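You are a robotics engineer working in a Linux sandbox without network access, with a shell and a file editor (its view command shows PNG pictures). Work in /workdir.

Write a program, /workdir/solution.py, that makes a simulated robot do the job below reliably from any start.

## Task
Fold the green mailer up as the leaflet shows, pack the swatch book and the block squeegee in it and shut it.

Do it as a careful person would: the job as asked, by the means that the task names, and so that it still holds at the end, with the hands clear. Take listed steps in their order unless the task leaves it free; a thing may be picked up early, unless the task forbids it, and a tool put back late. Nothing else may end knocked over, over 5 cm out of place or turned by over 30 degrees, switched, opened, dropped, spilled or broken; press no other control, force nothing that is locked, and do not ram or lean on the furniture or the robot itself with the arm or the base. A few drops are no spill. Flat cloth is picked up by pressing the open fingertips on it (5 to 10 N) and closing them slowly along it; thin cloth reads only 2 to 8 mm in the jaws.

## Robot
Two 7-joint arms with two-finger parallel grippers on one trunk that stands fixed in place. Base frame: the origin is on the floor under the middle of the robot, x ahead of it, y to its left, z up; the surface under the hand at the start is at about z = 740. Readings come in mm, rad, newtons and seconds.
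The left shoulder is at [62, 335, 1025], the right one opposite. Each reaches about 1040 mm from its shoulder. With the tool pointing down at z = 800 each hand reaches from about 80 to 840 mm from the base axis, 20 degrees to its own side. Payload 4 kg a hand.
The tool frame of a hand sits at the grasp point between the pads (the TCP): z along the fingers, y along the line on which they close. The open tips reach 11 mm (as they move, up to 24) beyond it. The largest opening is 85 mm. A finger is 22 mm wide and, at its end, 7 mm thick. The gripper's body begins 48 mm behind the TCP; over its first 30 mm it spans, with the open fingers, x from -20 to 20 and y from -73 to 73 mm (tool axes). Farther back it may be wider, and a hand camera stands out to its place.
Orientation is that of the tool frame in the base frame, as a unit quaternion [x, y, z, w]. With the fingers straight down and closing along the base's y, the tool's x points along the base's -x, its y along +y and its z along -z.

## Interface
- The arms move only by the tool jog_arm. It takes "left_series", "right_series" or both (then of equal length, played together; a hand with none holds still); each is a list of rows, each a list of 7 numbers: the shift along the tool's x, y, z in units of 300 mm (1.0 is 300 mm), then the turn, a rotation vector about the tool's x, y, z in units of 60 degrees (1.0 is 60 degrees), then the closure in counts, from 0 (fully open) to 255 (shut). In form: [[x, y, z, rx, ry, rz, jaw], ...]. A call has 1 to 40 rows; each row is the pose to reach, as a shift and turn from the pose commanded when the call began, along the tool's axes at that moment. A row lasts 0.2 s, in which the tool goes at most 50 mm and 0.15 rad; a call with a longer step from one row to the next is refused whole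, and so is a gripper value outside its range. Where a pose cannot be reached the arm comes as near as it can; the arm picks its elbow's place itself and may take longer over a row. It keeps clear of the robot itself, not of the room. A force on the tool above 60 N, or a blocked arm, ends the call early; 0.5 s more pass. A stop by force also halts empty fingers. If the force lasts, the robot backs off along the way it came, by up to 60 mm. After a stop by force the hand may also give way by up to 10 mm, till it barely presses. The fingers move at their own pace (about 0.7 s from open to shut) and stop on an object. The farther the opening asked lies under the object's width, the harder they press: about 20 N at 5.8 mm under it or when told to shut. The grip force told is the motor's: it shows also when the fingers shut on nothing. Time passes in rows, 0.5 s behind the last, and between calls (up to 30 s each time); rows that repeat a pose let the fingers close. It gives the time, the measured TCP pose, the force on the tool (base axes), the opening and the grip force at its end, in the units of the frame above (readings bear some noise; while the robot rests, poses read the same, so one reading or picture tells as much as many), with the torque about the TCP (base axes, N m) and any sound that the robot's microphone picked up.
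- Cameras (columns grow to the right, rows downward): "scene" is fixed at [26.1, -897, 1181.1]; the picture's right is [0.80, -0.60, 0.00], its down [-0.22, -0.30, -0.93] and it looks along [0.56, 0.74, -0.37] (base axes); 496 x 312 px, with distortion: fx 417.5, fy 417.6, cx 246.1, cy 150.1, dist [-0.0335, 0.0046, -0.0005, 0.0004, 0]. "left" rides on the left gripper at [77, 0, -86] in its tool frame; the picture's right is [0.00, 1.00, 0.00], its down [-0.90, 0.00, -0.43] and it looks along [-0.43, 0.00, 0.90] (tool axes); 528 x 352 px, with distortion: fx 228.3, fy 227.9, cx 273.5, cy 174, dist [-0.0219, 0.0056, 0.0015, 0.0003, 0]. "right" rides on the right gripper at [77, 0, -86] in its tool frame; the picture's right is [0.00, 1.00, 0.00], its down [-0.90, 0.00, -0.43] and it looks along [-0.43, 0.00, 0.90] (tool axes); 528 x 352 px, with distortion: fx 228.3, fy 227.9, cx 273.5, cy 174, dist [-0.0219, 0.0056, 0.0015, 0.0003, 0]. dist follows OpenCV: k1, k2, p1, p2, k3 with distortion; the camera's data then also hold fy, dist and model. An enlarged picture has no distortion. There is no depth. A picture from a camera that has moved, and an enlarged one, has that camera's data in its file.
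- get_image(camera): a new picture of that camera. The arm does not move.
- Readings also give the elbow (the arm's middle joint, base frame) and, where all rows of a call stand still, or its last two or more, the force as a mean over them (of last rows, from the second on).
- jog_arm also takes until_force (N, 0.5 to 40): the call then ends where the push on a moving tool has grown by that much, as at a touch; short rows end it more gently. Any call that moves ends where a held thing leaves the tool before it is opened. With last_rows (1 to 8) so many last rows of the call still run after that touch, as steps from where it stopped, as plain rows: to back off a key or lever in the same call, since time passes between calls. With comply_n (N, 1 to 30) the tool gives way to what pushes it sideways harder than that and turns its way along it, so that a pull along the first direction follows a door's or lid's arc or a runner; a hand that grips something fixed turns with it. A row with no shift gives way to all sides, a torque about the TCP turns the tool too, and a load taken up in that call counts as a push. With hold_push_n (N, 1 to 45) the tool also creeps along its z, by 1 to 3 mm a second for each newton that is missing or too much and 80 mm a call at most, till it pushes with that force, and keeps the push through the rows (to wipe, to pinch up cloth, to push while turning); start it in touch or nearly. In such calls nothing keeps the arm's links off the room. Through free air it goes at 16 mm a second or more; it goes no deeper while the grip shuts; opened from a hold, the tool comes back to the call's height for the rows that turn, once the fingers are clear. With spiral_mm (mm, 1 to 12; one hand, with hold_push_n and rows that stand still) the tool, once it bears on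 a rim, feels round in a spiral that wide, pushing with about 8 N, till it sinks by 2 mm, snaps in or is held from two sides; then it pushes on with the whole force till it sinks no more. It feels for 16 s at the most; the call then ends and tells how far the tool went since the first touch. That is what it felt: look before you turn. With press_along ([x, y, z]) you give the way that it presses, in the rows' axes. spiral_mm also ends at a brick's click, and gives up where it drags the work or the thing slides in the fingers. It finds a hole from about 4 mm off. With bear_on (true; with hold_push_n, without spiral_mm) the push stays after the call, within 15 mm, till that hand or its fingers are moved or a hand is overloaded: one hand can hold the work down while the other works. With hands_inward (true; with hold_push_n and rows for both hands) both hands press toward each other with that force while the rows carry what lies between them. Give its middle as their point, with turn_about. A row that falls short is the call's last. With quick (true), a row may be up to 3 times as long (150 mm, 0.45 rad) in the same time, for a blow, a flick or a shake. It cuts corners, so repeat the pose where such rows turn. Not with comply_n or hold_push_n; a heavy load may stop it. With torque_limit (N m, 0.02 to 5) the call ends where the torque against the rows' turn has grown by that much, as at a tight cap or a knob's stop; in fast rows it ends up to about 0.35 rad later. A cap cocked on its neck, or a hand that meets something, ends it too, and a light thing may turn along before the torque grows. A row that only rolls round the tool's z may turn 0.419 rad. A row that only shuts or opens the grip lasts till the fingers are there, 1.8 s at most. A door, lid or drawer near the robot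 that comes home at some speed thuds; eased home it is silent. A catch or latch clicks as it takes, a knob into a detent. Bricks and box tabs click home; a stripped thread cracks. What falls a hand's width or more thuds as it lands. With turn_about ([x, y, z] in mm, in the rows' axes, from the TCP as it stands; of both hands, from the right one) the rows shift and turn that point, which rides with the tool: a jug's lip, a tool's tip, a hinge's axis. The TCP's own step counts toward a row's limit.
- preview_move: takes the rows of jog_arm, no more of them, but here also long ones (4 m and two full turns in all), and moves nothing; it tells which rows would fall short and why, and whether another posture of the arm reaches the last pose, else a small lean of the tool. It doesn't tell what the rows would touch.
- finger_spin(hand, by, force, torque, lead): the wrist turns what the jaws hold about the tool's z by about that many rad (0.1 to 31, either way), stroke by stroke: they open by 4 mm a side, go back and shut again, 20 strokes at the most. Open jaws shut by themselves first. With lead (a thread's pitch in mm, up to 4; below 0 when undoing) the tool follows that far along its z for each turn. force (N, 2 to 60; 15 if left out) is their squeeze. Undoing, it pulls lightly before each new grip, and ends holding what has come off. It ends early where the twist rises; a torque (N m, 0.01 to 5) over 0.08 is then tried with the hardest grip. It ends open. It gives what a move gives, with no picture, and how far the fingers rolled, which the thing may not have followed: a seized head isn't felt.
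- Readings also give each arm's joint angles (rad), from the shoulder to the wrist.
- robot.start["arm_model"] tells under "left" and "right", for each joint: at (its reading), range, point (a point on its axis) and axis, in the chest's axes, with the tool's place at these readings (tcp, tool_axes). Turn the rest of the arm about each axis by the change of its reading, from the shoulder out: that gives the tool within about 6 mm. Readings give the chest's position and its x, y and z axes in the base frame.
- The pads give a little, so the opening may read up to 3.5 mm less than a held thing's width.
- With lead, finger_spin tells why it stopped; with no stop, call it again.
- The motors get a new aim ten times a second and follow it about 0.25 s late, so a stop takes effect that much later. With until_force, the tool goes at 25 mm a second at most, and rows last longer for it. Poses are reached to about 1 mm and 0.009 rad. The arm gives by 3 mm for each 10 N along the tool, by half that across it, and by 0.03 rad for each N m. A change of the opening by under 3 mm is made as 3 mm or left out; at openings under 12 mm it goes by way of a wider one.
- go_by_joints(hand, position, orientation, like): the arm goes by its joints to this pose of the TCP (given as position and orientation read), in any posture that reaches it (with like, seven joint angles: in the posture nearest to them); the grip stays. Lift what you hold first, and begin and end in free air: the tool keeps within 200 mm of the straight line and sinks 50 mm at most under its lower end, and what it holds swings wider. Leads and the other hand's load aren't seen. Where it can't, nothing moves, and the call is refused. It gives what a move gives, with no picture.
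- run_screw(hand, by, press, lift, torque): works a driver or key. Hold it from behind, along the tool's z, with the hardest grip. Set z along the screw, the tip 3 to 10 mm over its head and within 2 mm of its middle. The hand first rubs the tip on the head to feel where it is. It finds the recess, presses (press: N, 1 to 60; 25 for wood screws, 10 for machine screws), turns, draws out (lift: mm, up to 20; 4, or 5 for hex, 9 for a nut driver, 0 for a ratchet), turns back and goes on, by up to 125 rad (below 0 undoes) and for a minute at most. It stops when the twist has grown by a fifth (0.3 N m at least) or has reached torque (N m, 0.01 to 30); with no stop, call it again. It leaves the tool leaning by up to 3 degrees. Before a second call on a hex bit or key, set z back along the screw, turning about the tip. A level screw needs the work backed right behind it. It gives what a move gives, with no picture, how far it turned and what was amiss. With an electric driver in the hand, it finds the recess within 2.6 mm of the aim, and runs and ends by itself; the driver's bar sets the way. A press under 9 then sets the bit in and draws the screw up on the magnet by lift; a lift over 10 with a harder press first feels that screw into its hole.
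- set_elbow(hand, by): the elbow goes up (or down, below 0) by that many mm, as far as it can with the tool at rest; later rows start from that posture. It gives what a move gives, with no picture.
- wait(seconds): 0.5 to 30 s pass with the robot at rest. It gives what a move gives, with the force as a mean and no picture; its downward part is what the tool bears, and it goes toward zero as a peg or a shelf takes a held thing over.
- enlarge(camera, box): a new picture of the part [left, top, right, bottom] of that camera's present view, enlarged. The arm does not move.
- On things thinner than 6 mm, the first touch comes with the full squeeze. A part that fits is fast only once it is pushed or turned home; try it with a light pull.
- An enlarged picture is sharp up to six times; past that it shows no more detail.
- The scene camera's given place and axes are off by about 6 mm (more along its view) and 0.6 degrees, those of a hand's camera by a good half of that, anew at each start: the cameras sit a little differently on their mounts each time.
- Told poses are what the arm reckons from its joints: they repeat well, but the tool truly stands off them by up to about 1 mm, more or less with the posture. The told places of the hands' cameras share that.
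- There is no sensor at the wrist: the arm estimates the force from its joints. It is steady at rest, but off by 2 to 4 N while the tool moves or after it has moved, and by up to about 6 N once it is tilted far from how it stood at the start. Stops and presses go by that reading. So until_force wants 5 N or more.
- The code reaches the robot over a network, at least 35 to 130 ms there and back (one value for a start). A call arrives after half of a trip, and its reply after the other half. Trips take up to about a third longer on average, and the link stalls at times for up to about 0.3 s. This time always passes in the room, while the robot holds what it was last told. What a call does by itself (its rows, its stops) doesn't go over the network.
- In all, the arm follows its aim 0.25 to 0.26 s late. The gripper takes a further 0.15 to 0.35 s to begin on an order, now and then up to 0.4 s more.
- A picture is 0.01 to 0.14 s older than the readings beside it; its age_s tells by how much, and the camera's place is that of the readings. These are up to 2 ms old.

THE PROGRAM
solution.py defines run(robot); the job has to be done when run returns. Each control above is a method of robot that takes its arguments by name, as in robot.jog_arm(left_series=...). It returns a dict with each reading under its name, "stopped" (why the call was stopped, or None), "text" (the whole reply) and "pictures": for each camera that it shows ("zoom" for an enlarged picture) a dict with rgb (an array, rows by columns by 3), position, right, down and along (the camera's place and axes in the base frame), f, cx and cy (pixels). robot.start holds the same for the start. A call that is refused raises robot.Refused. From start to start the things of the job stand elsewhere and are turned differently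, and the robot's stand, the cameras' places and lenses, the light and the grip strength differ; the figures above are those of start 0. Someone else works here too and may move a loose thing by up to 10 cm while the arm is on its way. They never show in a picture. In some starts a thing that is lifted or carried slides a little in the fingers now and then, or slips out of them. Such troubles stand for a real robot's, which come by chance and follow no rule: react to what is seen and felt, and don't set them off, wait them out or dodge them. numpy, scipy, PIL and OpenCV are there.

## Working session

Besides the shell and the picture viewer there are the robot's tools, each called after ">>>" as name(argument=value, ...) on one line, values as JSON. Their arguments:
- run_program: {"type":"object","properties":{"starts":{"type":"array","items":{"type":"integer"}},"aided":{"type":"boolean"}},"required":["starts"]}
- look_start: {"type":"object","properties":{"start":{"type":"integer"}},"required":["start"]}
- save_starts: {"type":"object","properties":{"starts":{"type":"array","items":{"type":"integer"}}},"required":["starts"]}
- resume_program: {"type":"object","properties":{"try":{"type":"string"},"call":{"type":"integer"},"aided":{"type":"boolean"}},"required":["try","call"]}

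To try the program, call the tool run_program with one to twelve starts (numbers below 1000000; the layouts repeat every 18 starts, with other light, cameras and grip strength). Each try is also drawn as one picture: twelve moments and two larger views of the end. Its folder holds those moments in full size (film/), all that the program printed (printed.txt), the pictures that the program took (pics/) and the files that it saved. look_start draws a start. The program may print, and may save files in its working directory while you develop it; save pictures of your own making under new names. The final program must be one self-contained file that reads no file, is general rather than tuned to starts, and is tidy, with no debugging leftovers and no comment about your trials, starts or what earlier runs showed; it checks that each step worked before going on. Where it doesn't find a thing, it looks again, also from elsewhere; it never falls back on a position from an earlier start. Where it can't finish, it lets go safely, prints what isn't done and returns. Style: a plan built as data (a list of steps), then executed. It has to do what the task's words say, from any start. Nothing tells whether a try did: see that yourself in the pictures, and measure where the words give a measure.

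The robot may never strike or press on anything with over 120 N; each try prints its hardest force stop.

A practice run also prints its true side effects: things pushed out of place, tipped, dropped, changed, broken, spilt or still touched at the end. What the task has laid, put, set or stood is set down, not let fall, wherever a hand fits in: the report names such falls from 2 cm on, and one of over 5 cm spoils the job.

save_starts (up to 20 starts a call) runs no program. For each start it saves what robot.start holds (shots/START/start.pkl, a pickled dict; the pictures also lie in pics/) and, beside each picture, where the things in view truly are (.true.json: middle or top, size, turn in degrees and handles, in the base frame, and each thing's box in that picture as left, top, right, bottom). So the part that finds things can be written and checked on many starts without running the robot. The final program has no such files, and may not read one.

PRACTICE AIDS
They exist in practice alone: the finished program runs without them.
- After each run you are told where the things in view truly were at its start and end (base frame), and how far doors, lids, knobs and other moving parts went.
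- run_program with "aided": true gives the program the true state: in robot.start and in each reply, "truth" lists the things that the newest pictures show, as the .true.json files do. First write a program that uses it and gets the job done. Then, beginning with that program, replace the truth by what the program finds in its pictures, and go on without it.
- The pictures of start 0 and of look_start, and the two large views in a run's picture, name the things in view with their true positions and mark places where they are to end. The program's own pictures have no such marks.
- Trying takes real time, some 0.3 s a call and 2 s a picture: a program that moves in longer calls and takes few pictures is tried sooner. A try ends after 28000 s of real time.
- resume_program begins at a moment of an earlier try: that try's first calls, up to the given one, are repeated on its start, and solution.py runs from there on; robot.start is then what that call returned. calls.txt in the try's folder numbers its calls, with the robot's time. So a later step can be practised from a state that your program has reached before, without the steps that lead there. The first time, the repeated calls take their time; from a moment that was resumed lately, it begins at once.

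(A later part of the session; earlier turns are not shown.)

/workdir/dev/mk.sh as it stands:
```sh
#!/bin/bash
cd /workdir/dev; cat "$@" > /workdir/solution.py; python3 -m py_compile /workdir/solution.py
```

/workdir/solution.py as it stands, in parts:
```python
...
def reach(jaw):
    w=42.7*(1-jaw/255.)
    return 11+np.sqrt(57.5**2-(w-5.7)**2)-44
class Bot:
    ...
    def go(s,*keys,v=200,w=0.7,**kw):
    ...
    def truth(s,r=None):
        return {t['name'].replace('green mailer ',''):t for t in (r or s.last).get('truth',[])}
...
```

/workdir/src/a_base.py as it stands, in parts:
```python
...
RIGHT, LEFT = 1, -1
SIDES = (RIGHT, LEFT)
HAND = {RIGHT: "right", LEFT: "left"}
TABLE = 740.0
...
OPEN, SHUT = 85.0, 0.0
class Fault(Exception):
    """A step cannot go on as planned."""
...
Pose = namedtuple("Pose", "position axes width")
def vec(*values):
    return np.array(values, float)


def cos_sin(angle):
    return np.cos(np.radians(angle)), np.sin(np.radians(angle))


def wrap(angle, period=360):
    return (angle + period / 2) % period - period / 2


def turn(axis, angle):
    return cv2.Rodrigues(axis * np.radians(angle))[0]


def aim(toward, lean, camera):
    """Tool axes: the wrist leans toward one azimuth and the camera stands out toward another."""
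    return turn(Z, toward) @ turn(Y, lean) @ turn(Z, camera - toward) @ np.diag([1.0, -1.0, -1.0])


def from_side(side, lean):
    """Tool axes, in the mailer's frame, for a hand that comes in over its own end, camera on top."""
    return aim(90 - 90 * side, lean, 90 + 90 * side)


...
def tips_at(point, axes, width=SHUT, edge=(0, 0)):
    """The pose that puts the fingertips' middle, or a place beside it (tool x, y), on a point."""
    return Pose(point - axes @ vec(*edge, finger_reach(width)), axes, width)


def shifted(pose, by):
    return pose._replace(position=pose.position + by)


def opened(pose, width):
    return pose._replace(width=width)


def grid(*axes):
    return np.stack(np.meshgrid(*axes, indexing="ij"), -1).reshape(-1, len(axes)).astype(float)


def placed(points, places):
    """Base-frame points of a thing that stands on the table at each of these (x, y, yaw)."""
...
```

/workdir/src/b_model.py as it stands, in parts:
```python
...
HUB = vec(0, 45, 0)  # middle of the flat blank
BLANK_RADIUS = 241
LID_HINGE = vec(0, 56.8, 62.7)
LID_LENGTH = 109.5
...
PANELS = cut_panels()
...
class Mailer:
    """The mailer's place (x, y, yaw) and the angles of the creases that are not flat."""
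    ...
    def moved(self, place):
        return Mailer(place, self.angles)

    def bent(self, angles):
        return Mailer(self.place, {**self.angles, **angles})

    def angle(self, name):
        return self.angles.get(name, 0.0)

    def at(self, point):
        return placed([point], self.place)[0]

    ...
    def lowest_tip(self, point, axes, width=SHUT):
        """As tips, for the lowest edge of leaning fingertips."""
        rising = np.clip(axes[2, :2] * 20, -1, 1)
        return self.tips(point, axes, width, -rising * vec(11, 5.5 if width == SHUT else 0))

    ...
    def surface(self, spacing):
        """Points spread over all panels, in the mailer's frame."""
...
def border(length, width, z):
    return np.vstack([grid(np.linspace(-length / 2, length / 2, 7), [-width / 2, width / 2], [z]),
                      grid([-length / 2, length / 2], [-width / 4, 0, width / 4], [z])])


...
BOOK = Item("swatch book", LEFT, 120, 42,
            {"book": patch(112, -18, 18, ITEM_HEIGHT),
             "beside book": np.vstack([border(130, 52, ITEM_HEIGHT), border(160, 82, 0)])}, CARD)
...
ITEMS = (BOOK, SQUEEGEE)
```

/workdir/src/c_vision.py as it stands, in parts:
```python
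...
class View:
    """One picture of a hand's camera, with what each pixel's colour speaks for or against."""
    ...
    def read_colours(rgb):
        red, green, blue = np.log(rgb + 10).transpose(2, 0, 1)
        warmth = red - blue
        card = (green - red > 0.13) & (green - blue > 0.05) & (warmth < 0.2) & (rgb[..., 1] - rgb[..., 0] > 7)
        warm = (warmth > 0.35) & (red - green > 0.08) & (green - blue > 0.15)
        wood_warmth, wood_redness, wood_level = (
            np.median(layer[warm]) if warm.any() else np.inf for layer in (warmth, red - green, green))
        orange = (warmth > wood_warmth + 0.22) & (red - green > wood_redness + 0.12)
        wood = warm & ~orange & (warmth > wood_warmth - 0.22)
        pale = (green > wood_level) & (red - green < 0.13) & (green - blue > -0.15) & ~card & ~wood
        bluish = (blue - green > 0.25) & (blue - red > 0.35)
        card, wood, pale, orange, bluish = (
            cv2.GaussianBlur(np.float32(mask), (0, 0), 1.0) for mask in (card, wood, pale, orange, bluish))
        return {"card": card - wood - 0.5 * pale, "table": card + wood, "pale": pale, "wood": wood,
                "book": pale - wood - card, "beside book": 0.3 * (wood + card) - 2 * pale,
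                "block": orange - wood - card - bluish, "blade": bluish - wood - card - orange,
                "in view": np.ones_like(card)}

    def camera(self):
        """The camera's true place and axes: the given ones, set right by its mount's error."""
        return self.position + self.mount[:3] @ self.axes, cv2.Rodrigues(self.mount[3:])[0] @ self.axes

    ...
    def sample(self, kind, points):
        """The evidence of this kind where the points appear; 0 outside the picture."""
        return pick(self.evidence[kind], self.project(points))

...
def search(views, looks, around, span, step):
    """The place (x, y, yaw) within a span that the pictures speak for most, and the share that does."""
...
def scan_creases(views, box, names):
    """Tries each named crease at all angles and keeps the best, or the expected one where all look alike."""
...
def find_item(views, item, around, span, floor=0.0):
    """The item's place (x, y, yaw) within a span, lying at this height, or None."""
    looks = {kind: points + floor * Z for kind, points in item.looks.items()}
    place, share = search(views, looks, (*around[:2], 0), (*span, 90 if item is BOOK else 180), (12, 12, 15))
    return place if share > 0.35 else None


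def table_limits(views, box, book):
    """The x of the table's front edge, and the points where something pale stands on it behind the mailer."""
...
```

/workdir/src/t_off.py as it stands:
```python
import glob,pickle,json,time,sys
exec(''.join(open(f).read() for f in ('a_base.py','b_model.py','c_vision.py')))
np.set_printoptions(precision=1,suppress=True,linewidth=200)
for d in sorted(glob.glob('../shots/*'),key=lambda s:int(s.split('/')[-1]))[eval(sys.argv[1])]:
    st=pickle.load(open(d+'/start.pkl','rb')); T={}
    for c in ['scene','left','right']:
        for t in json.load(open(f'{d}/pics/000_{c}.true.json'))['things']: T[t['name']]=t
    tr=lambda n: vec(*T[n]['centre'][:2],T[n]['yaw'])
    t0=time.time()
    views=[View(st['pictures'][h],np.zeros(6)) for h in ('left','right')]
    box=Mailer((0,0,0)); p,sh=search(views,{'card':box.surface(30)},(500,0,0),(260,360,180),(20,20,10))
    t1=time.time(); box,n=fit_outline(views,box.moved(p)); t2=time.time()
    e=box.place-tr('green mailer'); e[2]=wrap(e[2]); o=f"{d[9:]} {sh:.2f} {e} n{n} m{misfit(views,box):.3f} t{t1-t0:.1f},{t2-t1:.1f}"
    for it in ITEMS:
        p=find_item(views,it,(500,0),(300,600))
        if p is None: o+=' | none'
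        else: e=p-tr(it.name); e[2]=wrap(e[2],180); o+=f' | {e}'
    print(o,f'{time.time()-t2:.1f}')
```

View /tmp/a.png

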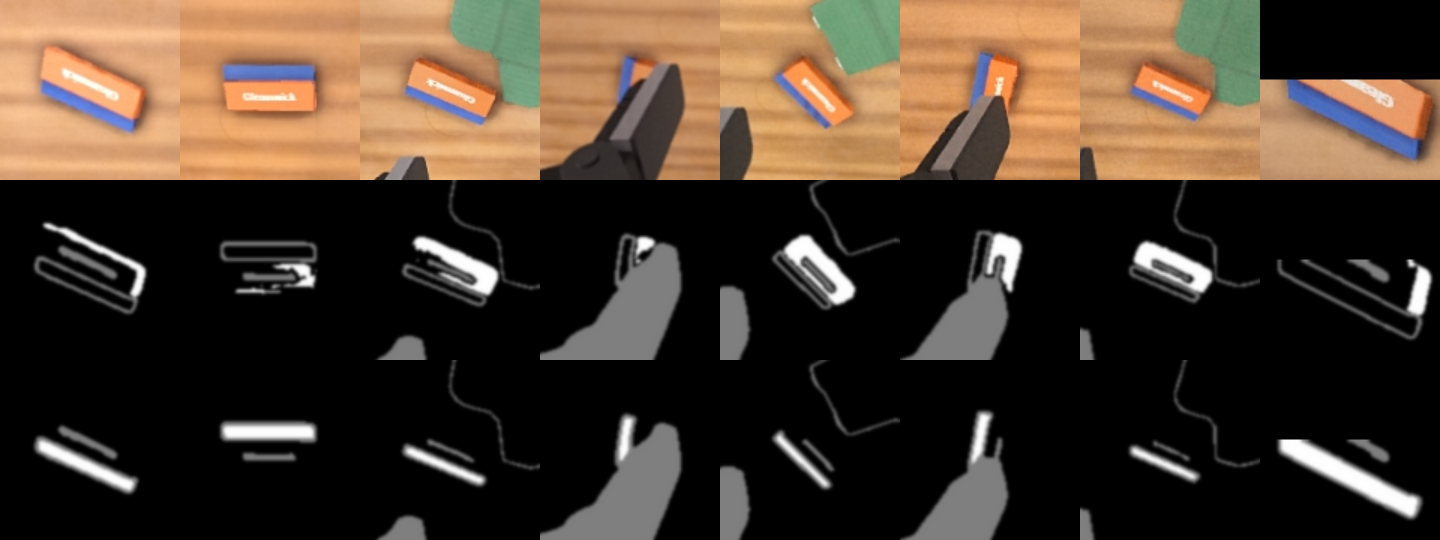

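```bash
cd /workdir/src; python3 - <<'E'
s=open('c_vision.py').read()
a=s.index("        orange = (warmth"); b=s.index("    def camera(")
s=s[:a]+'''        orange = warm * np.clip((red - green - wood_redness - 0.04) / 0.12, -0.5, 1)
        wood = warm & (orange < 1) & (warmth > wood_warmth - 0.22)
        pale = (green > wood_level) & (red - green < 0.13) & (green - blue > -0.15) & ~card & ~wood
        bluish = (blue - green > 0.25) & (blue - red > 0.35)
        card, wood, pale, orange, bluish = (
            cv2.GaussianBlur(np.float32(layer), (0, 0), 1.0) for layer in (card, wood, pale, orange, bluish))
        return {"card": card - wood - 0.5 * pale, "table": card + wood, "pale": pale, "wood": wood,
                "book": pale - wood - card, "beside book": 0.3 * (wood + card) - 2 * pale,
                "block": 0.6 * orange - card - bluish, "blade": 2 * bluish - 0.6, "in view": np.ones_like(card)}

'''+s[b:]
s=s.replace("    return place if share > 0.35","    print(f'{share:.2f}',end=' ')\n    return place if share > 0.35")
open('c_vision.py','w').write(s)
E
python3 t_off.py 'slice(0,38)' | sed 's/n[0-9]* m0.*t0.[0-9],0.0//' | awk '{printf "%s\n",$0}' | cut -c1-14,34- | head -40; sed -i "/print(f'{share:.2f}'/d" c_vision.py
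```

```text
0.59 0.83 0 0.  | [-0.2  2.6 -0.3] | [-4.   4.3  0.1] 1.4
0.29 0.77 1 0.  | none | [-1.1 -0.9 -0.1] 1.4
0.56 0.65 2 0.  | [-5.3  0.6  0.2] | [-5.3 -3.   0.3] 1.4
0.62 0.79 3 0.  | [2.1 0.4 0. ] | [-4.9 -1.2  0.2] 1.4
0.58 0.54 4 0.  | [ 0.3 -3.  -1.4] | [-0.2  1.   0.4] 1.5
0.49 0.66 5 0.  | [0.8 0.4 1.3] | [-0.8  0.7 -0.3] 1.4
0.48 0.47 6 0.  | [-4.4 -2.3 -1.3] | [-13.4   2.9  -0.4] 1.4
0.60 0.41 7 0.  | [-3.6  1.7 -1.3] | [ 0.8 -2.9 -0.8] 1.4
0.49 0.82 8 0.  | [-2.2  6.   0.3] | [-4.4  5.   0.7] 1.4
0.56 0.51 9 0.  | [ 1.4 -1.4 -0.1] | [-2.3  0.1 -0.3] 1.4
0.29 0.79 10 0]  | none | [-2.4  1.  -0.4] 1.4
0.61 0.60 11 0]  | [-2.3 -2.8  0.1] | [-11.2   0.4  -1. ] 1.3
0.61 0.53 12 0]  | [ 1.4 -0.4  0.3] | [-2.3 -0.4 -5. ] 1.4
0.49 0.45 13 0]  | [ 0.6 -1.7  0.7] | [ 2.8 -2.8  0.9] 1.4
0.55 0.80 14 0]  | [ 0.2 -0.4 -0.3] | [-3.7  7.2 -0.6] 1.4
0.61 0.85 15 0]  | [ 1.  -2.1  0. ] | [-3.1 -1.3 -0.9] 1.4
0.60 0.92 16 0]  | [ 0.1  1.3 -0.1] | [-0.3 -4.9 -0.1] 1.3
0.61 0.77 17 0]  | [-0.4 -0.8 -0.9] | [-1.2 -2.1 -0.1] 1.4
0.61 0.80 100 2]  | [-2.  -1.   0.1] | [ 3.  -2.1 -0.4] 1.5
0.62 0.27 101 4]  | [-1.9 -1.  -0.4] | none 1.4
0.60 0.89 102 5]  | [-1.2 -1.8  0.3] | [ 0.3 -6.2  0. ] 1.4
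0.50 0.42 103 3]  | [-4.3 -3.9 -0.4] | [ 2.3 -0.1  3.1] 1.3
0.51 0.74 104 6]  | [ 1.1  5.4 -0.3] | [-3.7  8.1 -0.6] 1.4
0.60 0.71 105 3]  | [-5.7 -5.2  0. ] | [6.2 1.3 1.9] 1.4
0.59 0.77 106 3]  | [-0.3 -0.9 -0.1] | [-1.2  0.   3.2] 1.3
0.60 0.70 107 9]  | [-4.  -2.1  0.2] | [-0.8 -1.2 -0.1] 1.4
0.36 0.84 108 1]  | [-266.4  -24.1  -38.1] | [-5.8  7.   0.7] 1.2
0.56 0.67 109 4]  | [-2.1 -2.4 -0.3] | [-2.4 -0.9 -2.9] 1.4
0.60 0.71 110 5]  | [-3.6  0.6  0.8] | [0.  3.2 0.9] 1.4
0.62 0.88 111 1]  | [-4.6 -0.4  0.6] | [-3.6  1.4  0.2] 1.4
0.58 0.72 112  ]  | [-9.  -7.  -0.3] | [ 0.7  3.2 -0.7] 1.3
0.50 0.39 113  | [-4.1  0.9 -0.9] | [ 3.2  2.9 -0.3] 1.4
0.46 0.55 114 3]  | [ 0.  -9.4 -0.2] | [-0.1  2.9  0.1] 1.5
0.62 0.54 115 3]  | [-1.3 -1.9 -0.2] | [ 1.2 -1.1  0.3] 1.4
0.44 0.83 116 3]  | [ 0.  -0.2 -0.2] | [-5.8  2.8  0.1] 1.4
0.56 0.52 117 4]  | [ 2.3 -1.4 -1.2] | [-1.9  2.8 -0.9] 1.3
0.55 0.80 118 3]  | [-4.2 -0.6  0.7] | [-3.7  1.4 -0.4] 1.4
0.60 0.37 119 2]  | [-1.   8.3  0.1] | [-25.    8.9  -1. ] 1.4
```

```bash
cd /workdir/runs; cat */printed.txt | grep -iE "stopped|heard|SHORT|reach" | sed 's/.*\(stopped\|heard\|SHORT\)/\1/' | sed 's/[0-9]\+/N/g' | cut -c1-220 | sort | uniq -c | sort -rn | head -20; grep -h -m3 -A12 "text" 002*/printed.txt | cut -c1-250 | head -30; cut -c1-220 017_start17/printed.txt | head -8; cut -c1-220 022_start17/printed.txt | head -24
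```

```text
      8 stopped in row N (left hand): the held thing left the tool; the comman
      5 stopped', 'text', 'clock', 'truth', 'pictures'] None
      4 SHORT ['left hand out of reach, approached as far as the arm can: row N (row N: joint N at its end (N is at the shoulder); short by N.N mm and N.N rad)']
      3 stopped in row N (left hand): the force on the tool passed its limit a
      2 stopped in row N (right hand): the held thing left the tool; the comma
      2 heard: click, click
      2 SHORT ['left hand out of reach, approached as far as the arm can: row N (row N: joint N, N at its end (N is at the shoulder); short by N.N mm and N.N rad)']
      1 stopped', 'text', 'clock', 'left_position', 'left_orientation', 'left_wrist_force', 'left_wrist_torque', 'left_gripper_width', 'left_grasp_force', 'left_joint angles', 'left_elbow', 'right_position', 'right_orientation',
      1 stopped in row N (right hand): the arm was blocked; the commanded pose
      1 stopped in row N (left hand): the held thing left the tool; the commanded pose is now the measured one
      1 stopped in row N (left hand): the force on the tool passed its limit at N N (the readings are from after the stop); the commanded pose is now the measured one
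      1 heard: click, click']
      1 [N] grip t=N.N | l p[N.N  N.N N.N] e[ -N.N -N.N  -N.N] aN.N F[-N.N -N.N -N. ] wN.N | r p[ N.N -N.N  N.N] e[ -N.N -N.N   N.N] aN.N F[-N.N -N.N -N.N] wN.N left hand out of reach, approached as far as the arm can: row N (ro
      1 SHORT ['right hand out of reach, approached as far as the arm can: row N (row N: joint N, N at its end (N is at the shoulder); short by N.N mm and N.N rad)']
      1 N {'a': N, 'ph': N, 'wide': N} lF[-N.   N.  -N.N] e[N. N. N.] bw=N fw=N liw=N llw=N lwt=N l=-N rfe=N riw=N rlw=N row=N rwt=N tf=N  box [N.N, -N.N, N.N] -N.N tilt N left hand out of reach, approached as far as the arm can
      1 N (N, N, N) lF[ N.N -N.N  N.N] e[N. N. N.] bw=N fw=N lfe=-N l=N rfe=-N  box [N.N, -N.N, N.N] N.N tilt N left hand out of reach, approached as far as the arm can: row N (row N: joint N at its end (N is at the shoulder); s
dict_keys(['stopped', 'text', 'clock', 'left_position', 'left_orientation', 'left_wrist_force', 'left_wrist_torque', 'left_gripper_width', 'left_grasp_force', 'left_joint angles', 'left_elbow', 'right_position', 'right_orientation', 'right_wrist_forc
[{'name': 'green mailer', 'centre': [525.0, 70.0, 741.0], 'size': [186.0, 113.0, 3.0], 'yaw': 108.0, 'tilt': 0, 'foot_top_z': [740.0, 743.0]}, {'name': 'swatch book', 'centre': [420.0, 403.0, 749.0], 'size': [120.0, 42.0, 17.0], 'yaw': -158.0, 'tilt'
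1.71 times; it has an f, cx and cy of its own dict_keys(['zoom']) (312, 496, 3)
3.86 times; it has an f, cx and cy of its own dict_keys(['zoom']) (312, 496, 3)
3.85 times; it has an f, cx and cy of its own dict_keys(['zoom']) (312, 496, 3)
3.88 times; it has an f, cx and cy of its own dict_keys(['zoom']) (312, 496, 3)
3.09 times; it has an f, cx and cy of its own dict_keys(['zoom']) (312, 496, 3)
3.88 times; it has an f, cx and cy of its own dict_keys(['zoom']) (312, 496, 3)
2.14 times; it has an f, cx and cy of its own dict_keys(['zoom']) (312, 496, 3)
9 turned bw=81 fw=86 lfe=-31 rbe=-15 rfe=-31 tf=3  box [480.0, -17.0, 741.0] -90.0 tilt 0
[480. -17. 740.] -90.0
  SHORT ['left hand out of reach, approached as far as the arm can: row 13 (row 13: joint 6, 7 at its end (1 is at the shoulder); short by 9.0 mm and 0.157 rad)']
  SHORT ['left hand out of reach, approached as far as the arm can: row 1 (row 1: joint 6, 7 at its end (1 is at the shoulder); short by 29.0 mm and 0.052 rad)']
17 swept rF[ 3.5 -3.1 -0.8] e[-0.8 -0.2 -0.3] fw=84 lbe=-15 lfe=-31 rbe=-15 rfe=-23  box [523.0, 23.0, 742.0] -82.0 tilt 0
19 pinched rF[ 2.7 -3.  -0.8] e[-0.7  0.2 -0.2] fw=84 lbe=-15 lfe=-31 rbe=-15 rfe=-23  box [523.0, 23.0, 742.0] -82.0 tilt 0
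8.4
21 ear done fw=84 lbe=-15 lfe=-31 rfe=-23  box [523.0, 23.0, 742.0] -82.0 tilt 0
6 taken bw=82 fw=89 lbe=91 lfe=91 rfe=-31  box [481.0, -15.0, 742.0] -90.0 tilt 0
11 ear done 8.4 bw=78 fw=89 lbe=91 lfe=91 rbe=-14 rfe=88  box [481.0, -15.0, 742.0] -90.0 tilt 0
15 ear done 8.9 bw=84 fw=89 lbe=91 lfe=91 rbe=89 rfe=88  box [481.0, -15.0, 742.0] -90.0 tilt 0
18 rolled lF[-2.4  0.6  0.9] e[-0.1 -0.1 -0.2] bw=82 fw=89 lbe=91 lfe=90 low=6 rfe=88  box [481.0, -14.0, 751.0] -90.0 tilt 6
20 under rF[ 3.8 -3.2 -2. ] e[ 0.2  0.2 -0.2] bw=82 fw=89 lbe=91 lfe=90 low=1 rbe=89 rfe=88 riw=8 row=39 rwt=9  box [481.0, -15.0, 742.0] -90.0 tilt 0
22 (136, 50, 55, 42) rF[ 2.3 -2.5 -1.3] e[-0.   0.1 -0.9] bw=81 fw=89 lbe=91 lfe=90 low=1 rbe=89 rfe=88 riw=4 row=76 rwt=5  box [481.0, -15.0, 742.0] -90.0 tilt 0
24 (96, 45, 55, 42) rF[ 6.8 -3.2  1.8] e[1.4 0.6 0.1] bw=81 fw=89 lbe=91 lfe=90 rbe=91 rfe=91 riw=12 row=90 rwt=33  box [481.0, -12.0, 742.0] -90.0 tilt 0
26 (96, 43, 25, 42) rF[ 3.4 -0.7  3.8] e[-0.4  0.5  1.2] bw=82 fw=89 lbe=91 lfe=90 rbe=91 rfe=92 riw=31 row=90 rwt=66  box [481.0, -13.0, 742.0] -90.0 tilt 0
28 (95.5, 36, 0, 42) rF[-0.3 -0.8  0.9] e[-0.3  0.   0.4] bw=83 fw=89 lbe=91 lfe=90 rbe=90 rfe=90 riw=59 row=90 rwt=73  box [481.0, -15.0, 742.0] -90.0 tilt 0
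30 (95.5, 28, 0, 30) rF[-0.8 -0.5  1.4] e[ 0.5  0.4 -0. ] bw=83 fw=89 lbe=91 lfe=90 rbe=89 rfe=89 riw=76 row=88 rwt=77  box [481.0, -15.0, 742.0] -90.0 tilt 0
32 (95.5, 24, 0, 20) rF[-0.3 -2.2  1.2] e[ 0.2 -0.3 -0.7] bw=83 fw=89 lbe=91 lfe=90 rbe=89 rfe=89 riw=86 row=89 rwt=82  box [480.0, -15.0, 742.0] -90.0 tilt 0
34 (95, 24, 0, 10) rF[-3.2 -0.2  2. ] e[-0.7  0.1  0. ] bw=83 fw=89 lbe=91 lfe=90 rbe=90 rfe=90 riw=110 row=90 rwt=70  box [481.0, -16.0, 742.0] -90.0 tilt 0
36 squeezed rF[-3.5 -1.2  0.5] e[-0.6  0.1  0.3] bw=83 fw=89 lbe=91 lfe=90 rbe=90 rfe=90 riw=110 row=90 rwt=70  box [480.0, -16.0, 742.0] -90.0 tilt 0
9.2
38 free rF[ 0.7 -1.4  0. ] e[ 0.6 -0.  -0.8] bw=83 fw=89 lbe=91 lfe=90 rbe=90 rfe=90 riw=109 row=90 rwt=70  box [481.0, -15.0, 742.0] -90.0 tilt 0
```

```bash
cd /workdir/src
cat > d_arms.py <<'E'
# ---------------------------------------------------------------- moving

ROW_TIME, ROW_TURN, CALL_ROWS, CALL_TURN = 0.2, 0.14, 40, 2.8


def turn_between(a, b):
    """The rotation vector from one pose to another, in the first one's axes."""
    return Rotation.from_matrix(a.axes.T @ b.axes).as_rotvec()


class Arms:
    """Turns paths of poses into jog_arm calls, and keeps track of what was commanded and heard."""

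    def __init__(self, robot):
        self.robot, self.reply, self.clicks = robot, robot.start, 0
        self.pose = {side: self.measured(side) for side in SIDES}

    def reading(self, side, name):
        return np.array(self.reply[f"{HAND[side]}_{name}"], float)

    def measured(self, side):
        return Pose(self.reading(side, "position"), Rotation.from_quat(self.reading(side, "orientation")).as_matrix(),
                    min(OPEN, self.opening(side)))

    def opening(self, side):
        return float(self.reading(side, "gripper_width"))

    def start_anew(self, side):
        """Takes the measured pose for the commanded one, as the robot does after a stop."""
        self.pose[side] = opened(self.measured(side), self.pose[side].width)

    def in_rows(self, goals, speed):
        rows, now = [], self.pose
        for goal in goals:
            turns = {side: turn_between(now[side], pose) for side, pose in goal.items()}
            shifts = {side: pose.position - now[side].position for side, pose in goal.items()}
            count = max(max(np.linalg.norm(shifts[side]) / (speed * ROW_TIME), np.linalg.norm(turns[side]) / ROW_TURN)
                        for side in goal)
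            for share in np.linspace(0, 1, max(1, int(np.ceil(count - 1e-6))) + 1)[1:]:
                rows.append({side: Pose(now[side].position + share * shifts[side],
                                        now[side].axes @ cv2.Rodrigues(share * turns[side])[0], pose.width)
                             for side, pose in goal.items()})
            now = goal
        return rows

    def play(self, rows, options):
        """Makes one call of as many rows as it can take; gives their number."""
        series = {side: [] for side in rows[0]}
        for row in rows[:CALL_ROWS]:
            turns = {side: turn_between(self.pose[side], pose) for side, pose in row.items()}
            if max(map(np.linalg.norm, turns.values())) > CALL_TURN:
                break
            for side, pose in row.items():
                shift = (pose.position - self.pose[side].position) @ self.pose[side].axes
                closure = np.clip(255 * (1 - pose.width / OPEN), 0, 255)
                series[side].append([*map(float, (*shift / 300, *turns[side] / np.radians(60), closure))])
        self.reply = self.robot.jog_arm(**{f"{HAND[side]}_series": part for side, part in series.items()}, **options)
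        self.clicks += sum(line.count("click") for line in self.reply["text"].splitlines() if "heard" in line)
        return len(next(iter(series.values())))

    def move(self, paths, speed=200, pause=0, dwell=0, touch=None, carrying=False):
        """Takes the hands through their paths ({side: poses}) in step; tells whether a touch ended the move.

        They rest for `pause` rows at each pose and `dwell` more at the last; `touch` is a force that ends it.
        """
        goals = [{side: path[min(i, len(path) - 1)] for side, path in paths.items()}
                 for i in range(max(map(len, paths.values()))) for _ in range(1 + pause)]
        rows = self.in_rows(goals + goals[-1:] * dwell, speed)
        while rows:
            played = self.play(rows, {"until_force": touch} if touch else {})
            stop = self.reply["stopped"]
            early = re.search(r"row (\d+)", stop) if stop else re.search(r"out of reach.*?row (\d+)", self.reply["text"])
            played = int(early.group(1)) if early else played
            self.pose.update(rows[played - 1])
            rows = rows[played:]
            if stop or early:
                for side in paths:
                    self.start_anew(side)
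                if stop and "left the tool" in stop:
                    if carrying:
                        raise Fault("the load slipped out of the fingers")
                elif stop and touch:
                    return True
                elif stop:
                    raise Fault(stop)
                rows = self.in_rows(rows[:1], speed) + rows[1:]
                if not rows and any(np.linalg.norm(self.pose[side].position - path[-1].position) > 15
                                    for side, path in paths.items()):
                    raise Fault("a hand did not reach its goal")
        return False

    def one(self, side, *poses, **how):
        return self.move({side: poses}, **how)

    def both(self, pose_for, **how):
        return self.move({side: [pose_for(side)] for side in SIDES}, **how)

    def jaws(self, side, width, dwell=3):
        self.one(side, opened(self.pose[side], width), dwell=dwell)

    def pinch_card(self, side, dwell=3):
        self.jaws(side, SHUT, dwell)
        if not 1 < self.opening(side) < 7:
            raise Fault(f"the {HAND[side]} hand missed the card")

    def by_joints(self, side, pose, like):
        self.reply = self.robot.go_by_joints(
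            hand=HAND[side], position=pose.position.tolist(),
            orientation=Rotation.from_matrix(pose.axes).as_quat().tolist(), like=like)
        self.start_anew(side)

    def check_commanded(self):
        """In free air, makes sure that the pose kept as commanded is the one that the hand is in."""
        for side in SIDES:
            pose, measured = self.pose[side], self.measured(side)
            if (np.linalg.norm(pose.position - measured.position) > 2.5
                    or np.linalg.norm(turn_between(pose, measured)) > 0.02):
                self.start_anew(side)


class Job:
    """The arms, the cameras' mounts and all that is known of the things."""

    def __init__(self, robot):
        self.robot, self.arms = robot, Arms(robot)
        self.mounts = {side: np.zeros(6) for side in SIDES}
        self.box = None
        self.places = {}  # of the items, by name
        self.middle = 475.0  # the x at which the hands work

    def views(self, sides=SIDES):
        return [View(self.robot.get_image(camera=HAND[side])["pictures"][HAND[side]], self.mounts[side])
                for side in sides]

    def station(self, side, out, height, lean, camera=None, ahead=0):
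        """An open hand's pose over the table, out to its own side and leaning that way."""
        return tips_at(vec(self.middle + ahead, -side * out, TABLE + height),
                       aim(-90 * side, lean, 90 * side if camera is None else camera), OPEN)

    def views_from(self, *station, **more):
        self.arms.both(lambda side: self.station(side, *station, **more), dwell=1)
        self.arms.check_commanded()
        return self.views()

    def stand_by(self):
        """Takes both hands clear of the mailer and gives their pictures of it."""
        return self.views_from(235, 200, 55)

    def overview(self):
        """Pictures of the whole table top."""
        return self.views_from(330, 330, 0) + self.views_from(200, 330, 25)

    def look(self, expected):
        """Measures the mailer anew; the creases named may be far from the angles expected of them."""
        box, views = self.box.bent(expected), self.stand_by()
        for attempt in range(3):
            if attempt == 2:
                views = views + self.views_from(200, 330, 25) + self.stand_by()
            if attempt:
                box = box.moved(search(views, {"card": box.surface(22)}, box.place, (160, 160, 100), (16, 16, 10))[0])
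            seen, matched = fit_outline(views, scan_creases(views, box, list(PANELS)[1:] if attempt else expected))
            if matched > 40 and misfit(views, seen) < 0.09:
                self.box = seen
                return views
        raise Fault("the mailer is not seen in a shape that is known")

    def let_go(self):
        """Opens the fingers a little and draws the hands back along them, then up and out."""
        for side in SIDES:
            pose = self.arms.measured(side)
            if pose.position[2] < TABLE + 200:
                pose = opened(self.arms.pose[side], min(OPEN, pose.width + 14))
                back = shifted(pose, -100 * pose.axes[:, 2])
                try:
                    self.arms.one(side, pose, dwell=3)
                    self.arms.one(side, back, shifted(back, vec(0, -side * 60, 100)), speed=100)
                except (Fault, self.robot.Refused) as fault:
                    print(f"the {HAND[side]} hand was held up while letting go: {fault}")


E
cat > e_steps.py <<'E'
# ---------------------------------------------------------------- the items

GRIP_HEIGHT = 6  # of the fingertips over an item's underside


def item_grip(item, place, height, width):
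    """The hand over an item, camera turned inward, with the tips at a height once they are on the item."""
    camera = 105 * item.side + wrap(place[2] - 105 * item.side, 180)
    return opened(tips_at(vec(*place[:2], TABLE + height), aim(0, 0, camera), item.width), width)


def pick_up(job, item):
    """Goes over the item, looks again until it lies under the hand, and takes it; gives its place."""
    arms, side, place = job.arms, item.side, job.places[item.name]
    for _ in range(4):
        arms.one(side, item_grip(item, place, 120, OPEN), dwell=1)
        seen = find_item(job.views([side]), item, place, (150, 150))
        if seen is None:
            arms.one(side, job.station(side, 300, 250, 0))
            find_items(job, job.overview(), [item])
            place = job.places[item.name]
            continue
        steady = np.linalg.norm(seen[:2] - place[:2]) < 25 and abs(wrap(seen[2] - place[2], 180)) < 25
        job.places[item.name] = place = seen
        if steady:
            arms.one(side, item_grip(item, place, 45, OPEN))
            if not arms.one(side, item_grip(item, place, GRIP_HEIGHT, OPEN), touch=12):
                arms.jaws(side, SHUT)
                if abs(arms.opening(side) - item.width) < 4:
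                    return place
            arms.jaws(side, OPEN)
    raise Fault(f"the {item.name} could not be taken")


def carry(job, item, *stops):
    """Carries the item by way of (place, height of its underside), making sure that it is still held."""
    job.arms.one(item.side, *(item_grip(item, place, height + GRIP_HEIGHT, SHUT) for place, height in stops),
                 speed=150, carrying=True)
    if abs(job.arms.opening(item.side) - item.width) > 5:
        raise Fault(f"the {item.name} slipped out of the fingers")


def set_down(job, item, place, floor, width):
    """Lowers the item until it rests, opens the fingers to a width and lifts them out."""
    arms, side = job.arms, item.side
    arms.one(side, item_grip(item, place, floor + GRIP_HEIGHT - 0.5, SHUT), touch=8)
    arms.jaws(side, width)
    arms.one(side, item_grip(item, place, 130, width), speed=120, dwell=1)


def find_items(job, views, items):
    for item in items:
        place = find_item(views, item, (job.middle + 30, 0), (330, 640))
        if place is None:
            elsewhere = job.views_from(330, 300, 0, camera=180) + job.views_from(330, 300, 0, ahead=120)
            place = find_item(elsewhere, item, (job.middle + 30, 0), (330, 640))
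        if place is None:
            raise Fault(f"the {item.name} is not to be seen")
        job.places[item.name] = place


def pack(job, item):
    """Carries an item over its own end of the mailer and lays it on what is in there."""
    box, side = job.box, item.side
    inside, beside = ((*box.at((u, 0.5, 0))[:2], box.place[2]) for u in (0, side * 240))
    if not packed(job, item):
        place = pick_up(job, item)
        carry(job, item, (place, 20), ((*place[:2], inside[2]), 20), (beside, 20), (beside, 78), (inside, 78))
        carry(job, item, (inside, item.floor + 22))
        set_down(job, item, inside, item.floor, item.width + 6.5)
        if not packed(job, item):
            raise Fault(f"the {item.name} does not lie in the mailer")
    job.arms.one(side, job.station(side, 200, 170, 20))


def packed(job, item):
    """Looks into the mailer: whether the item lies in it, clear of where the flap and wings go."""
    box = job.box
    job.arms.one(item.side, item_grip(item, box.place, 130, item.width + 6.5), dwell=1)
    place = find_item(job.views([item.side]), item, box.place, (50, 50), item.floor)
    if place is None:
        return False
    corners = placed(grid([-item.length / 2, item.length / 2], [-item.width / 2, item.width / 2], [0]), place)
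    return bool((abs((corners - box.at((0, 0, 0))) @ turn(Z, box.place[2]))[:, :2] < vec(78, 47)).all())


# ---------------------------------------------------------------- laying the blank out

POSTURE = [-0.3, 0.55, -0.9, 1.5, 0.45, 1.35, 1.0]  # leaves the wrists room to turn the cameras inward


def take_posture(job):
    for side in SIDES:
        job.arms.by_joints(side, job.station(side, 330, 330, 0), POSTURE)


def find_blank(job):
    views = job.overview()
    for _ in range(2):
        blank = Mailer((0, 0, 0))
        place, _ = search(views, {"card": blank.surface(30)}, (job.middle, 0, 0), (280, 400, 180), (20, 20, 10))
        blank, matched = fit_outline(views, blank.moved(place))
        if matched > 80 and misfit(views, blank) < 0.12:
            job.box = blank
            return views
        views = job.stand_by() + job.views_from(200, 330, 0, camera=180)
    raise Fault("the flat mailer is not to be seen")


def plan_route(job, views):
    """Chooses where to work, between the table's edge and the leaflet; gives the way there for the blank's middle."""
    edge, leaflet = table_limits(views, job.box, job.places[BOOK.name])

    def farthest(y):
        room = (BLANK_RADIUS + 12) ** 2 - (leaflet[:, 1] - y) ** 2
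        return (leaflet[room > 0, 0] - np.sqrt(room[room > 0])).min(initial=600)

    job.middle = min(farthest(0), max(475, edge + 212))
    x, y, _ = job.box.at(HUB)
    lane = min(x, job.middle, *map(farthest, np.linspace(0, y, 6)))
    return np.array([(x, y), (lane, y), (lane, 0), (job.middle, 0)])


def clearance(job, item, places, route):
    """How far an item at each place would be from where the blank and low fingers will pass."""
    outline = placed(border(item.length, item.width, 0), places)[..., :2]
    path = np.vstack([np.linspace(a, b, 8) for a, b in zip(route, route[1:])])
    swept = np.linalg.norm(outline[..., None, :] - path, axis=-1).min(-1) - BLANK_RADIUS - 12
    worked = np.linalg.norm(outline - route[-1], axis=-1) - 300
    reached = (abs(outline - vec(box_x(job), 0)) - vec(35, 375)).max(-1)
    return np.minimum.reduce([swept, worked, reached]).min(-1)


def put_aside(job, item, views, route):
    """Moves an item to the nearest free spot of the table that is out of the way."""
    old = job.places[item.name]
    spots = grid(np.arange(job.middle - 150, job.middle + 220, 12), -item.side * np.arange(300, 540, 12), [0])
    ground = placed(grid(np.linspace(-1, 1, 9) * (item.length / 2 + 25), np.linspace(-55, 55, 7), [0]), spots)
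    free = np.max([view.sample("table", ground) for view in views], 0) > 0.5
    free |= (abs((ground[..., :2] - old[:2]) @ turn(Z, old[2])[:2, :2]) < vec(item.length, item.width) / 2 + 25).all(-1)
    spots = spots[(free.mean(1) > 0.96) & (clearance(job, item, spots, route) > 15)]
    if not len(spots):
        raise Fault(f"there is no free spot for the {item.name}")
    spot = spots[np.linalg.norm(spots[:, :2] - old[:2], axis=1).argmin()]
    carry(job, item, (pick_up(job, item), 12), (spot, 12))
    set_down(job, item, spot, 0, OPEN)
    job.arms.one(item.side, job.station(item.side, 330, 250, 0))


def slide_blank(job, route):
    """Presses a fingertip of each hand on the blank, slides it along the route and turns it, lid to the left."""
    def fingers(hub, angle, height):
        return {side: [tips_at(vec(*point, TABLE + height) - side * 95 * turn(Z, a) @ Y,
                               turn(Z, a) @ aim(-90 * side, 10, 180 - 20 * side)) for point, a in zip(hub, angle)]
                for side in SIDES}

    spin = -wrap(job.box.place[2])
    count = int(np.ceil(abs(spin) / 56))
    for stroke in range(max(count, 1)):
        way = list(route if stroke == 0 else route[-1:])
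        angles = np.hstack([np.full(len(way), -0.5), np.linspace(-0.4, 0.5, 10)]) * spin / max(count, 1)
        way += way[-1:] * 10
        job.arms.move(fingers(way[:1], angles, 25))
        job.arms.move(fingers(way[:1], angles, -3), speed=60, dwell=1)
        job.arms.move(fingers(way, angles, -3), speed=100, dwell=1)
        job.arms.move(fingers(way[-1:], angles[-1:], 25), speed=100)
    job.arms.both(lambda side: job.station(side, 200, 200, 0))


def lay_out(job):
    """Clears the items out of the way and brings the blank to the middle, lid to the left."""
    for _ in range(9):
        views = find_blank(job)
        find_items(job, views, ITEMS)
        route = plan_route(job, views)
        in_the_way = [item for item in ITEMS if clearance(job, item, [job.places[item.name]], route)[0] < 0]
        if in_the_way:
            for item in in_the_way:
                put_aside(job, item, views, route)
        elif (abs(route[0] - route[-1]) > vec(12, 20)).any() or abs(wrap(job.box.place[2])) > 5:
            slide_blank(job, route)
        else:
            return
    raise Fault("the blank does not come to lie in the middle")


def calibrate(job):
    """Finds how each camera sits on its hand, from views of the blank with the hands turned different ways."""
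    views = (job.views_from(140, 230, 0, camera=180, ahead=-30) + job.views_from(170, 300, 25)
             + job.views_from(140, 230, 0, camera=0, ahead=30) + job.stand_by())
    box, matched = fit_outline(views, job.box.moved((*job.box.place[:2], wrap(job.box.place[2]))),
                               list(job.mounts.values()))
    if matched < 300 or misfit(views, box) > 0.06:
        for mount in job.mounts.values():
            mount[:] = 0
        raise Fault("the views of the blank do not agree")
    job.box = box


# ---------------------------------------------------------------- front and back walls

UPRIGHT = aim(0, 0, 180)


def lift_edge(job, side, u, hinge, length):
    """Raises a flat panel with a fingertip that pushes on its free edge, toward the hinge and up."""
    def finger(angle, radius):
        cos, sin = cos_sin(angle)
        return job.box.tips((u, hinge + np.sign(hinge) * (radius * cos + 5.5), radius * sin - (angle == 0)), UPRIGHT)

    job.arms.one(side, finger(0, length - 8), speed=40, dwell=1)
    job.arms.one(side, *(finger(angle, length - 8 + angle * 0.04) for angle in range(4, 69, 4)))
    job.arms.one(side, finger(68, length + 15), finger(41, length + 30))


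def fold_wall_over(job, side, u, lean, start):
    """Pushes the wall on this hand's side far over and presses it, so that it springs back to upright."""
    axes = aim(-90 * side, lean, 180)

    def finger(angle):
        cos, sin = cos_sin(angle)
        edge = -side * 5.5 * np.clip((angle - 127.5) / 12.5, -1, 1)
        return job.box.tips((u, -side * (56.5 + 48 * cos + 2 * sin), 1.5 + 48 * sin - 2 * cos), axes, SHUT, (0, edge))

    job.arms.one(side, *map(finger, range(start, 151, 8)))
    for depth in (8, 15):
        job.arms.one(side, shifted(finger(150), -depth * Z), speed=30, dwell=8)
    job.arms.one(side, *map(finger, range(150, 60, -10)))


def raise_front_wall(job):
    arms, box, leaning = job.arms, job.box, aim(-90, 40, 180)

    def holder(z):
        return box.lowest_tip((25, 28, z), aim(90, 45, -90), OPEN)

    lifter = [box.tips((25, -130, z), UPRIGHT) for z in (120, 10, -1)]
    arms.move({RIGHT: lifter[:1], LEFT: [holder(120)]})
    arms.move({RIGHT: lifter[1:], LEFT: [holder(10), holder(-11)]}, dwell=1)
    if box.angle("front wall") < 20:
        lift_edge(job, RIGHT, 25, -56.5, 60)
    arms.one(RIGHT, *(box.lowest_tip((25, v, z), leaning) for v, z in ((-135, 25), (-120, 5), (-105, 8))))
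    fold_wall_over(job, RIGHT, 25, 40, 38)
    arms.one(RIGHT, box.tips((25, -110, 100), leaning))
    arms.one(LEFT, holder(120))


def raise_back_wall(job):
    """Lifts the flap's edge, swings flap, lid and back wall up by it, then folds the wall over."""
    arms, box, leaning = job.arms, job.box, aim(90, 42, 180)

    def on_lid(z):
        return box.lowest_tip((0, 170, z), aim(-90, 35, 90), OPEN)

    def on_side_panel(z):
        return box.tips((-190, 0, z), aim(180, 8, 180), OPEN)

    def on_flap(wall, lid, flap, width=SHUT, radius=30):
        v, z = vec(56.5, 1.5) + sum(length * vec(*cos_sin(angle)) for length, angle in
                                    ((61.2, wall), (LID_LENGTH, wall + lid), (radius, flap)))
        return box.tips((0, v, z), aim(90, 90 - flap, 180), width)

    lying = box.angle("back wall") < 35
    if lying and box.angle("flap") < 25:
        arms.move({LEFT: [box.tips((0, 295, z), UPRIGHT) for z in (120, 10, -1)],
                   RIGHT: [on_lid(z) for z in (130, 10, -11)]}, dwell=1)
        lift_edge(job, LEFT, 0, 227.2, 54)
        arms.one(RIGHT, on_lid(110))
    arms.one(RIGHT, *map(on_side_panel, (110, 10, -8)))
    if lying:
        arms.one(LEFT, on_flap(0, 0, 40, 36, 75), on_flap(0, 0, 40, 36), dwell=1)
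        arms.pinch_card(LEFT, 4)
        arms.one(LEFT, *(on_flap(angle, 8, min(100, 38 + angle * 0.62)) for angle in range(4, 121, 8)), dwell=2)
        arms.one(LEFT, *(on_flap(angle, 0, min(100, 38 + angle * 0.62)) for angle in range(116, 58, -8)),
                 on_flap(58, 0, 72))
        arms.jaws(LEFT, 30)
        arms.one(LEFT, on_flap(58, 0, 72, 30, 75))
    arms.one(LEFT, box.lowest_tip((-20, 250, 190), leaning), box.lowest_tip((-20, 190, 30), leaning))
    fold_wall_over(job, LEFT, -20, 42, 38)
    arms.one(LEFT, box.tips((-20, 150, 60), leaning), box.tips((-20, 240, 160), leaning))
    arms.one(RIGHT, on_side_panel(130), box.tips((-150, -170, 160), UPRIGHT, OPEN))


# ---------------------------------------------------------------- ears and side walls

def box_x(job):
    """The x at which the mailer stands once its front faces the robot."""
    return min(job.middle, 475)


def wall_grip(box, side, width=SHUT, back=0, lean=32, roll=0):
    """The hand on the front wall; with roll, the mailer is tipped about the edge at this hand's end."""
    axes = turn(X, 1) @ from_side(side, lean)
    tipping, edge = turn(Y, side * roll), vec(side * 93.3, 0, 0)
    return box.tips(edge + tipping @ (vec(side * 38, -57, 31.5) - back * axes[:, 2] - edge), tipping @ axes, width)


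def beside(box, side, width=48):
    return box.tips((side * 230, -50, 130), from_side(side, 45), width)


def take_wall(job, side, lean=32):
    job.arms.one(side, *(wall_grip(job.box, side, 30, back, lean) for back in (120, 0)))
    job.arms.pinch_card(side)


def release_wall(job, side, lean=32):
    job.arms.jaws(side, 30, 2)
    job.arms.one(side, wall_grip(job.box, side, 30, 120, lean))


def turn_to_front(job):
    """Turns the mailer by its front wall until that faces the robot, one end toward each hand."""
    job.middle = box_x(job)
    goal = vec(job.middle, 0, -90)
    take_wall(job, RIGHT, 0)
    job.arms.one(RIGHT, *(wall_grip(job.box.moved(place), RIGHT, lean=0)
                          for place in np.linspace(job.box.place, goal, 19)[1:]), dwell=1)
    job.box = job.box.moved(goal)
    release_wall(job, RIGHT, 0)
    job.look({})
    if (abs(job.box.place - goal) > vec(25, 25, 6)).any():
        raise Fault("the mailer did not follow the hand")


def fold_tab_over(job, side, jaws_at):
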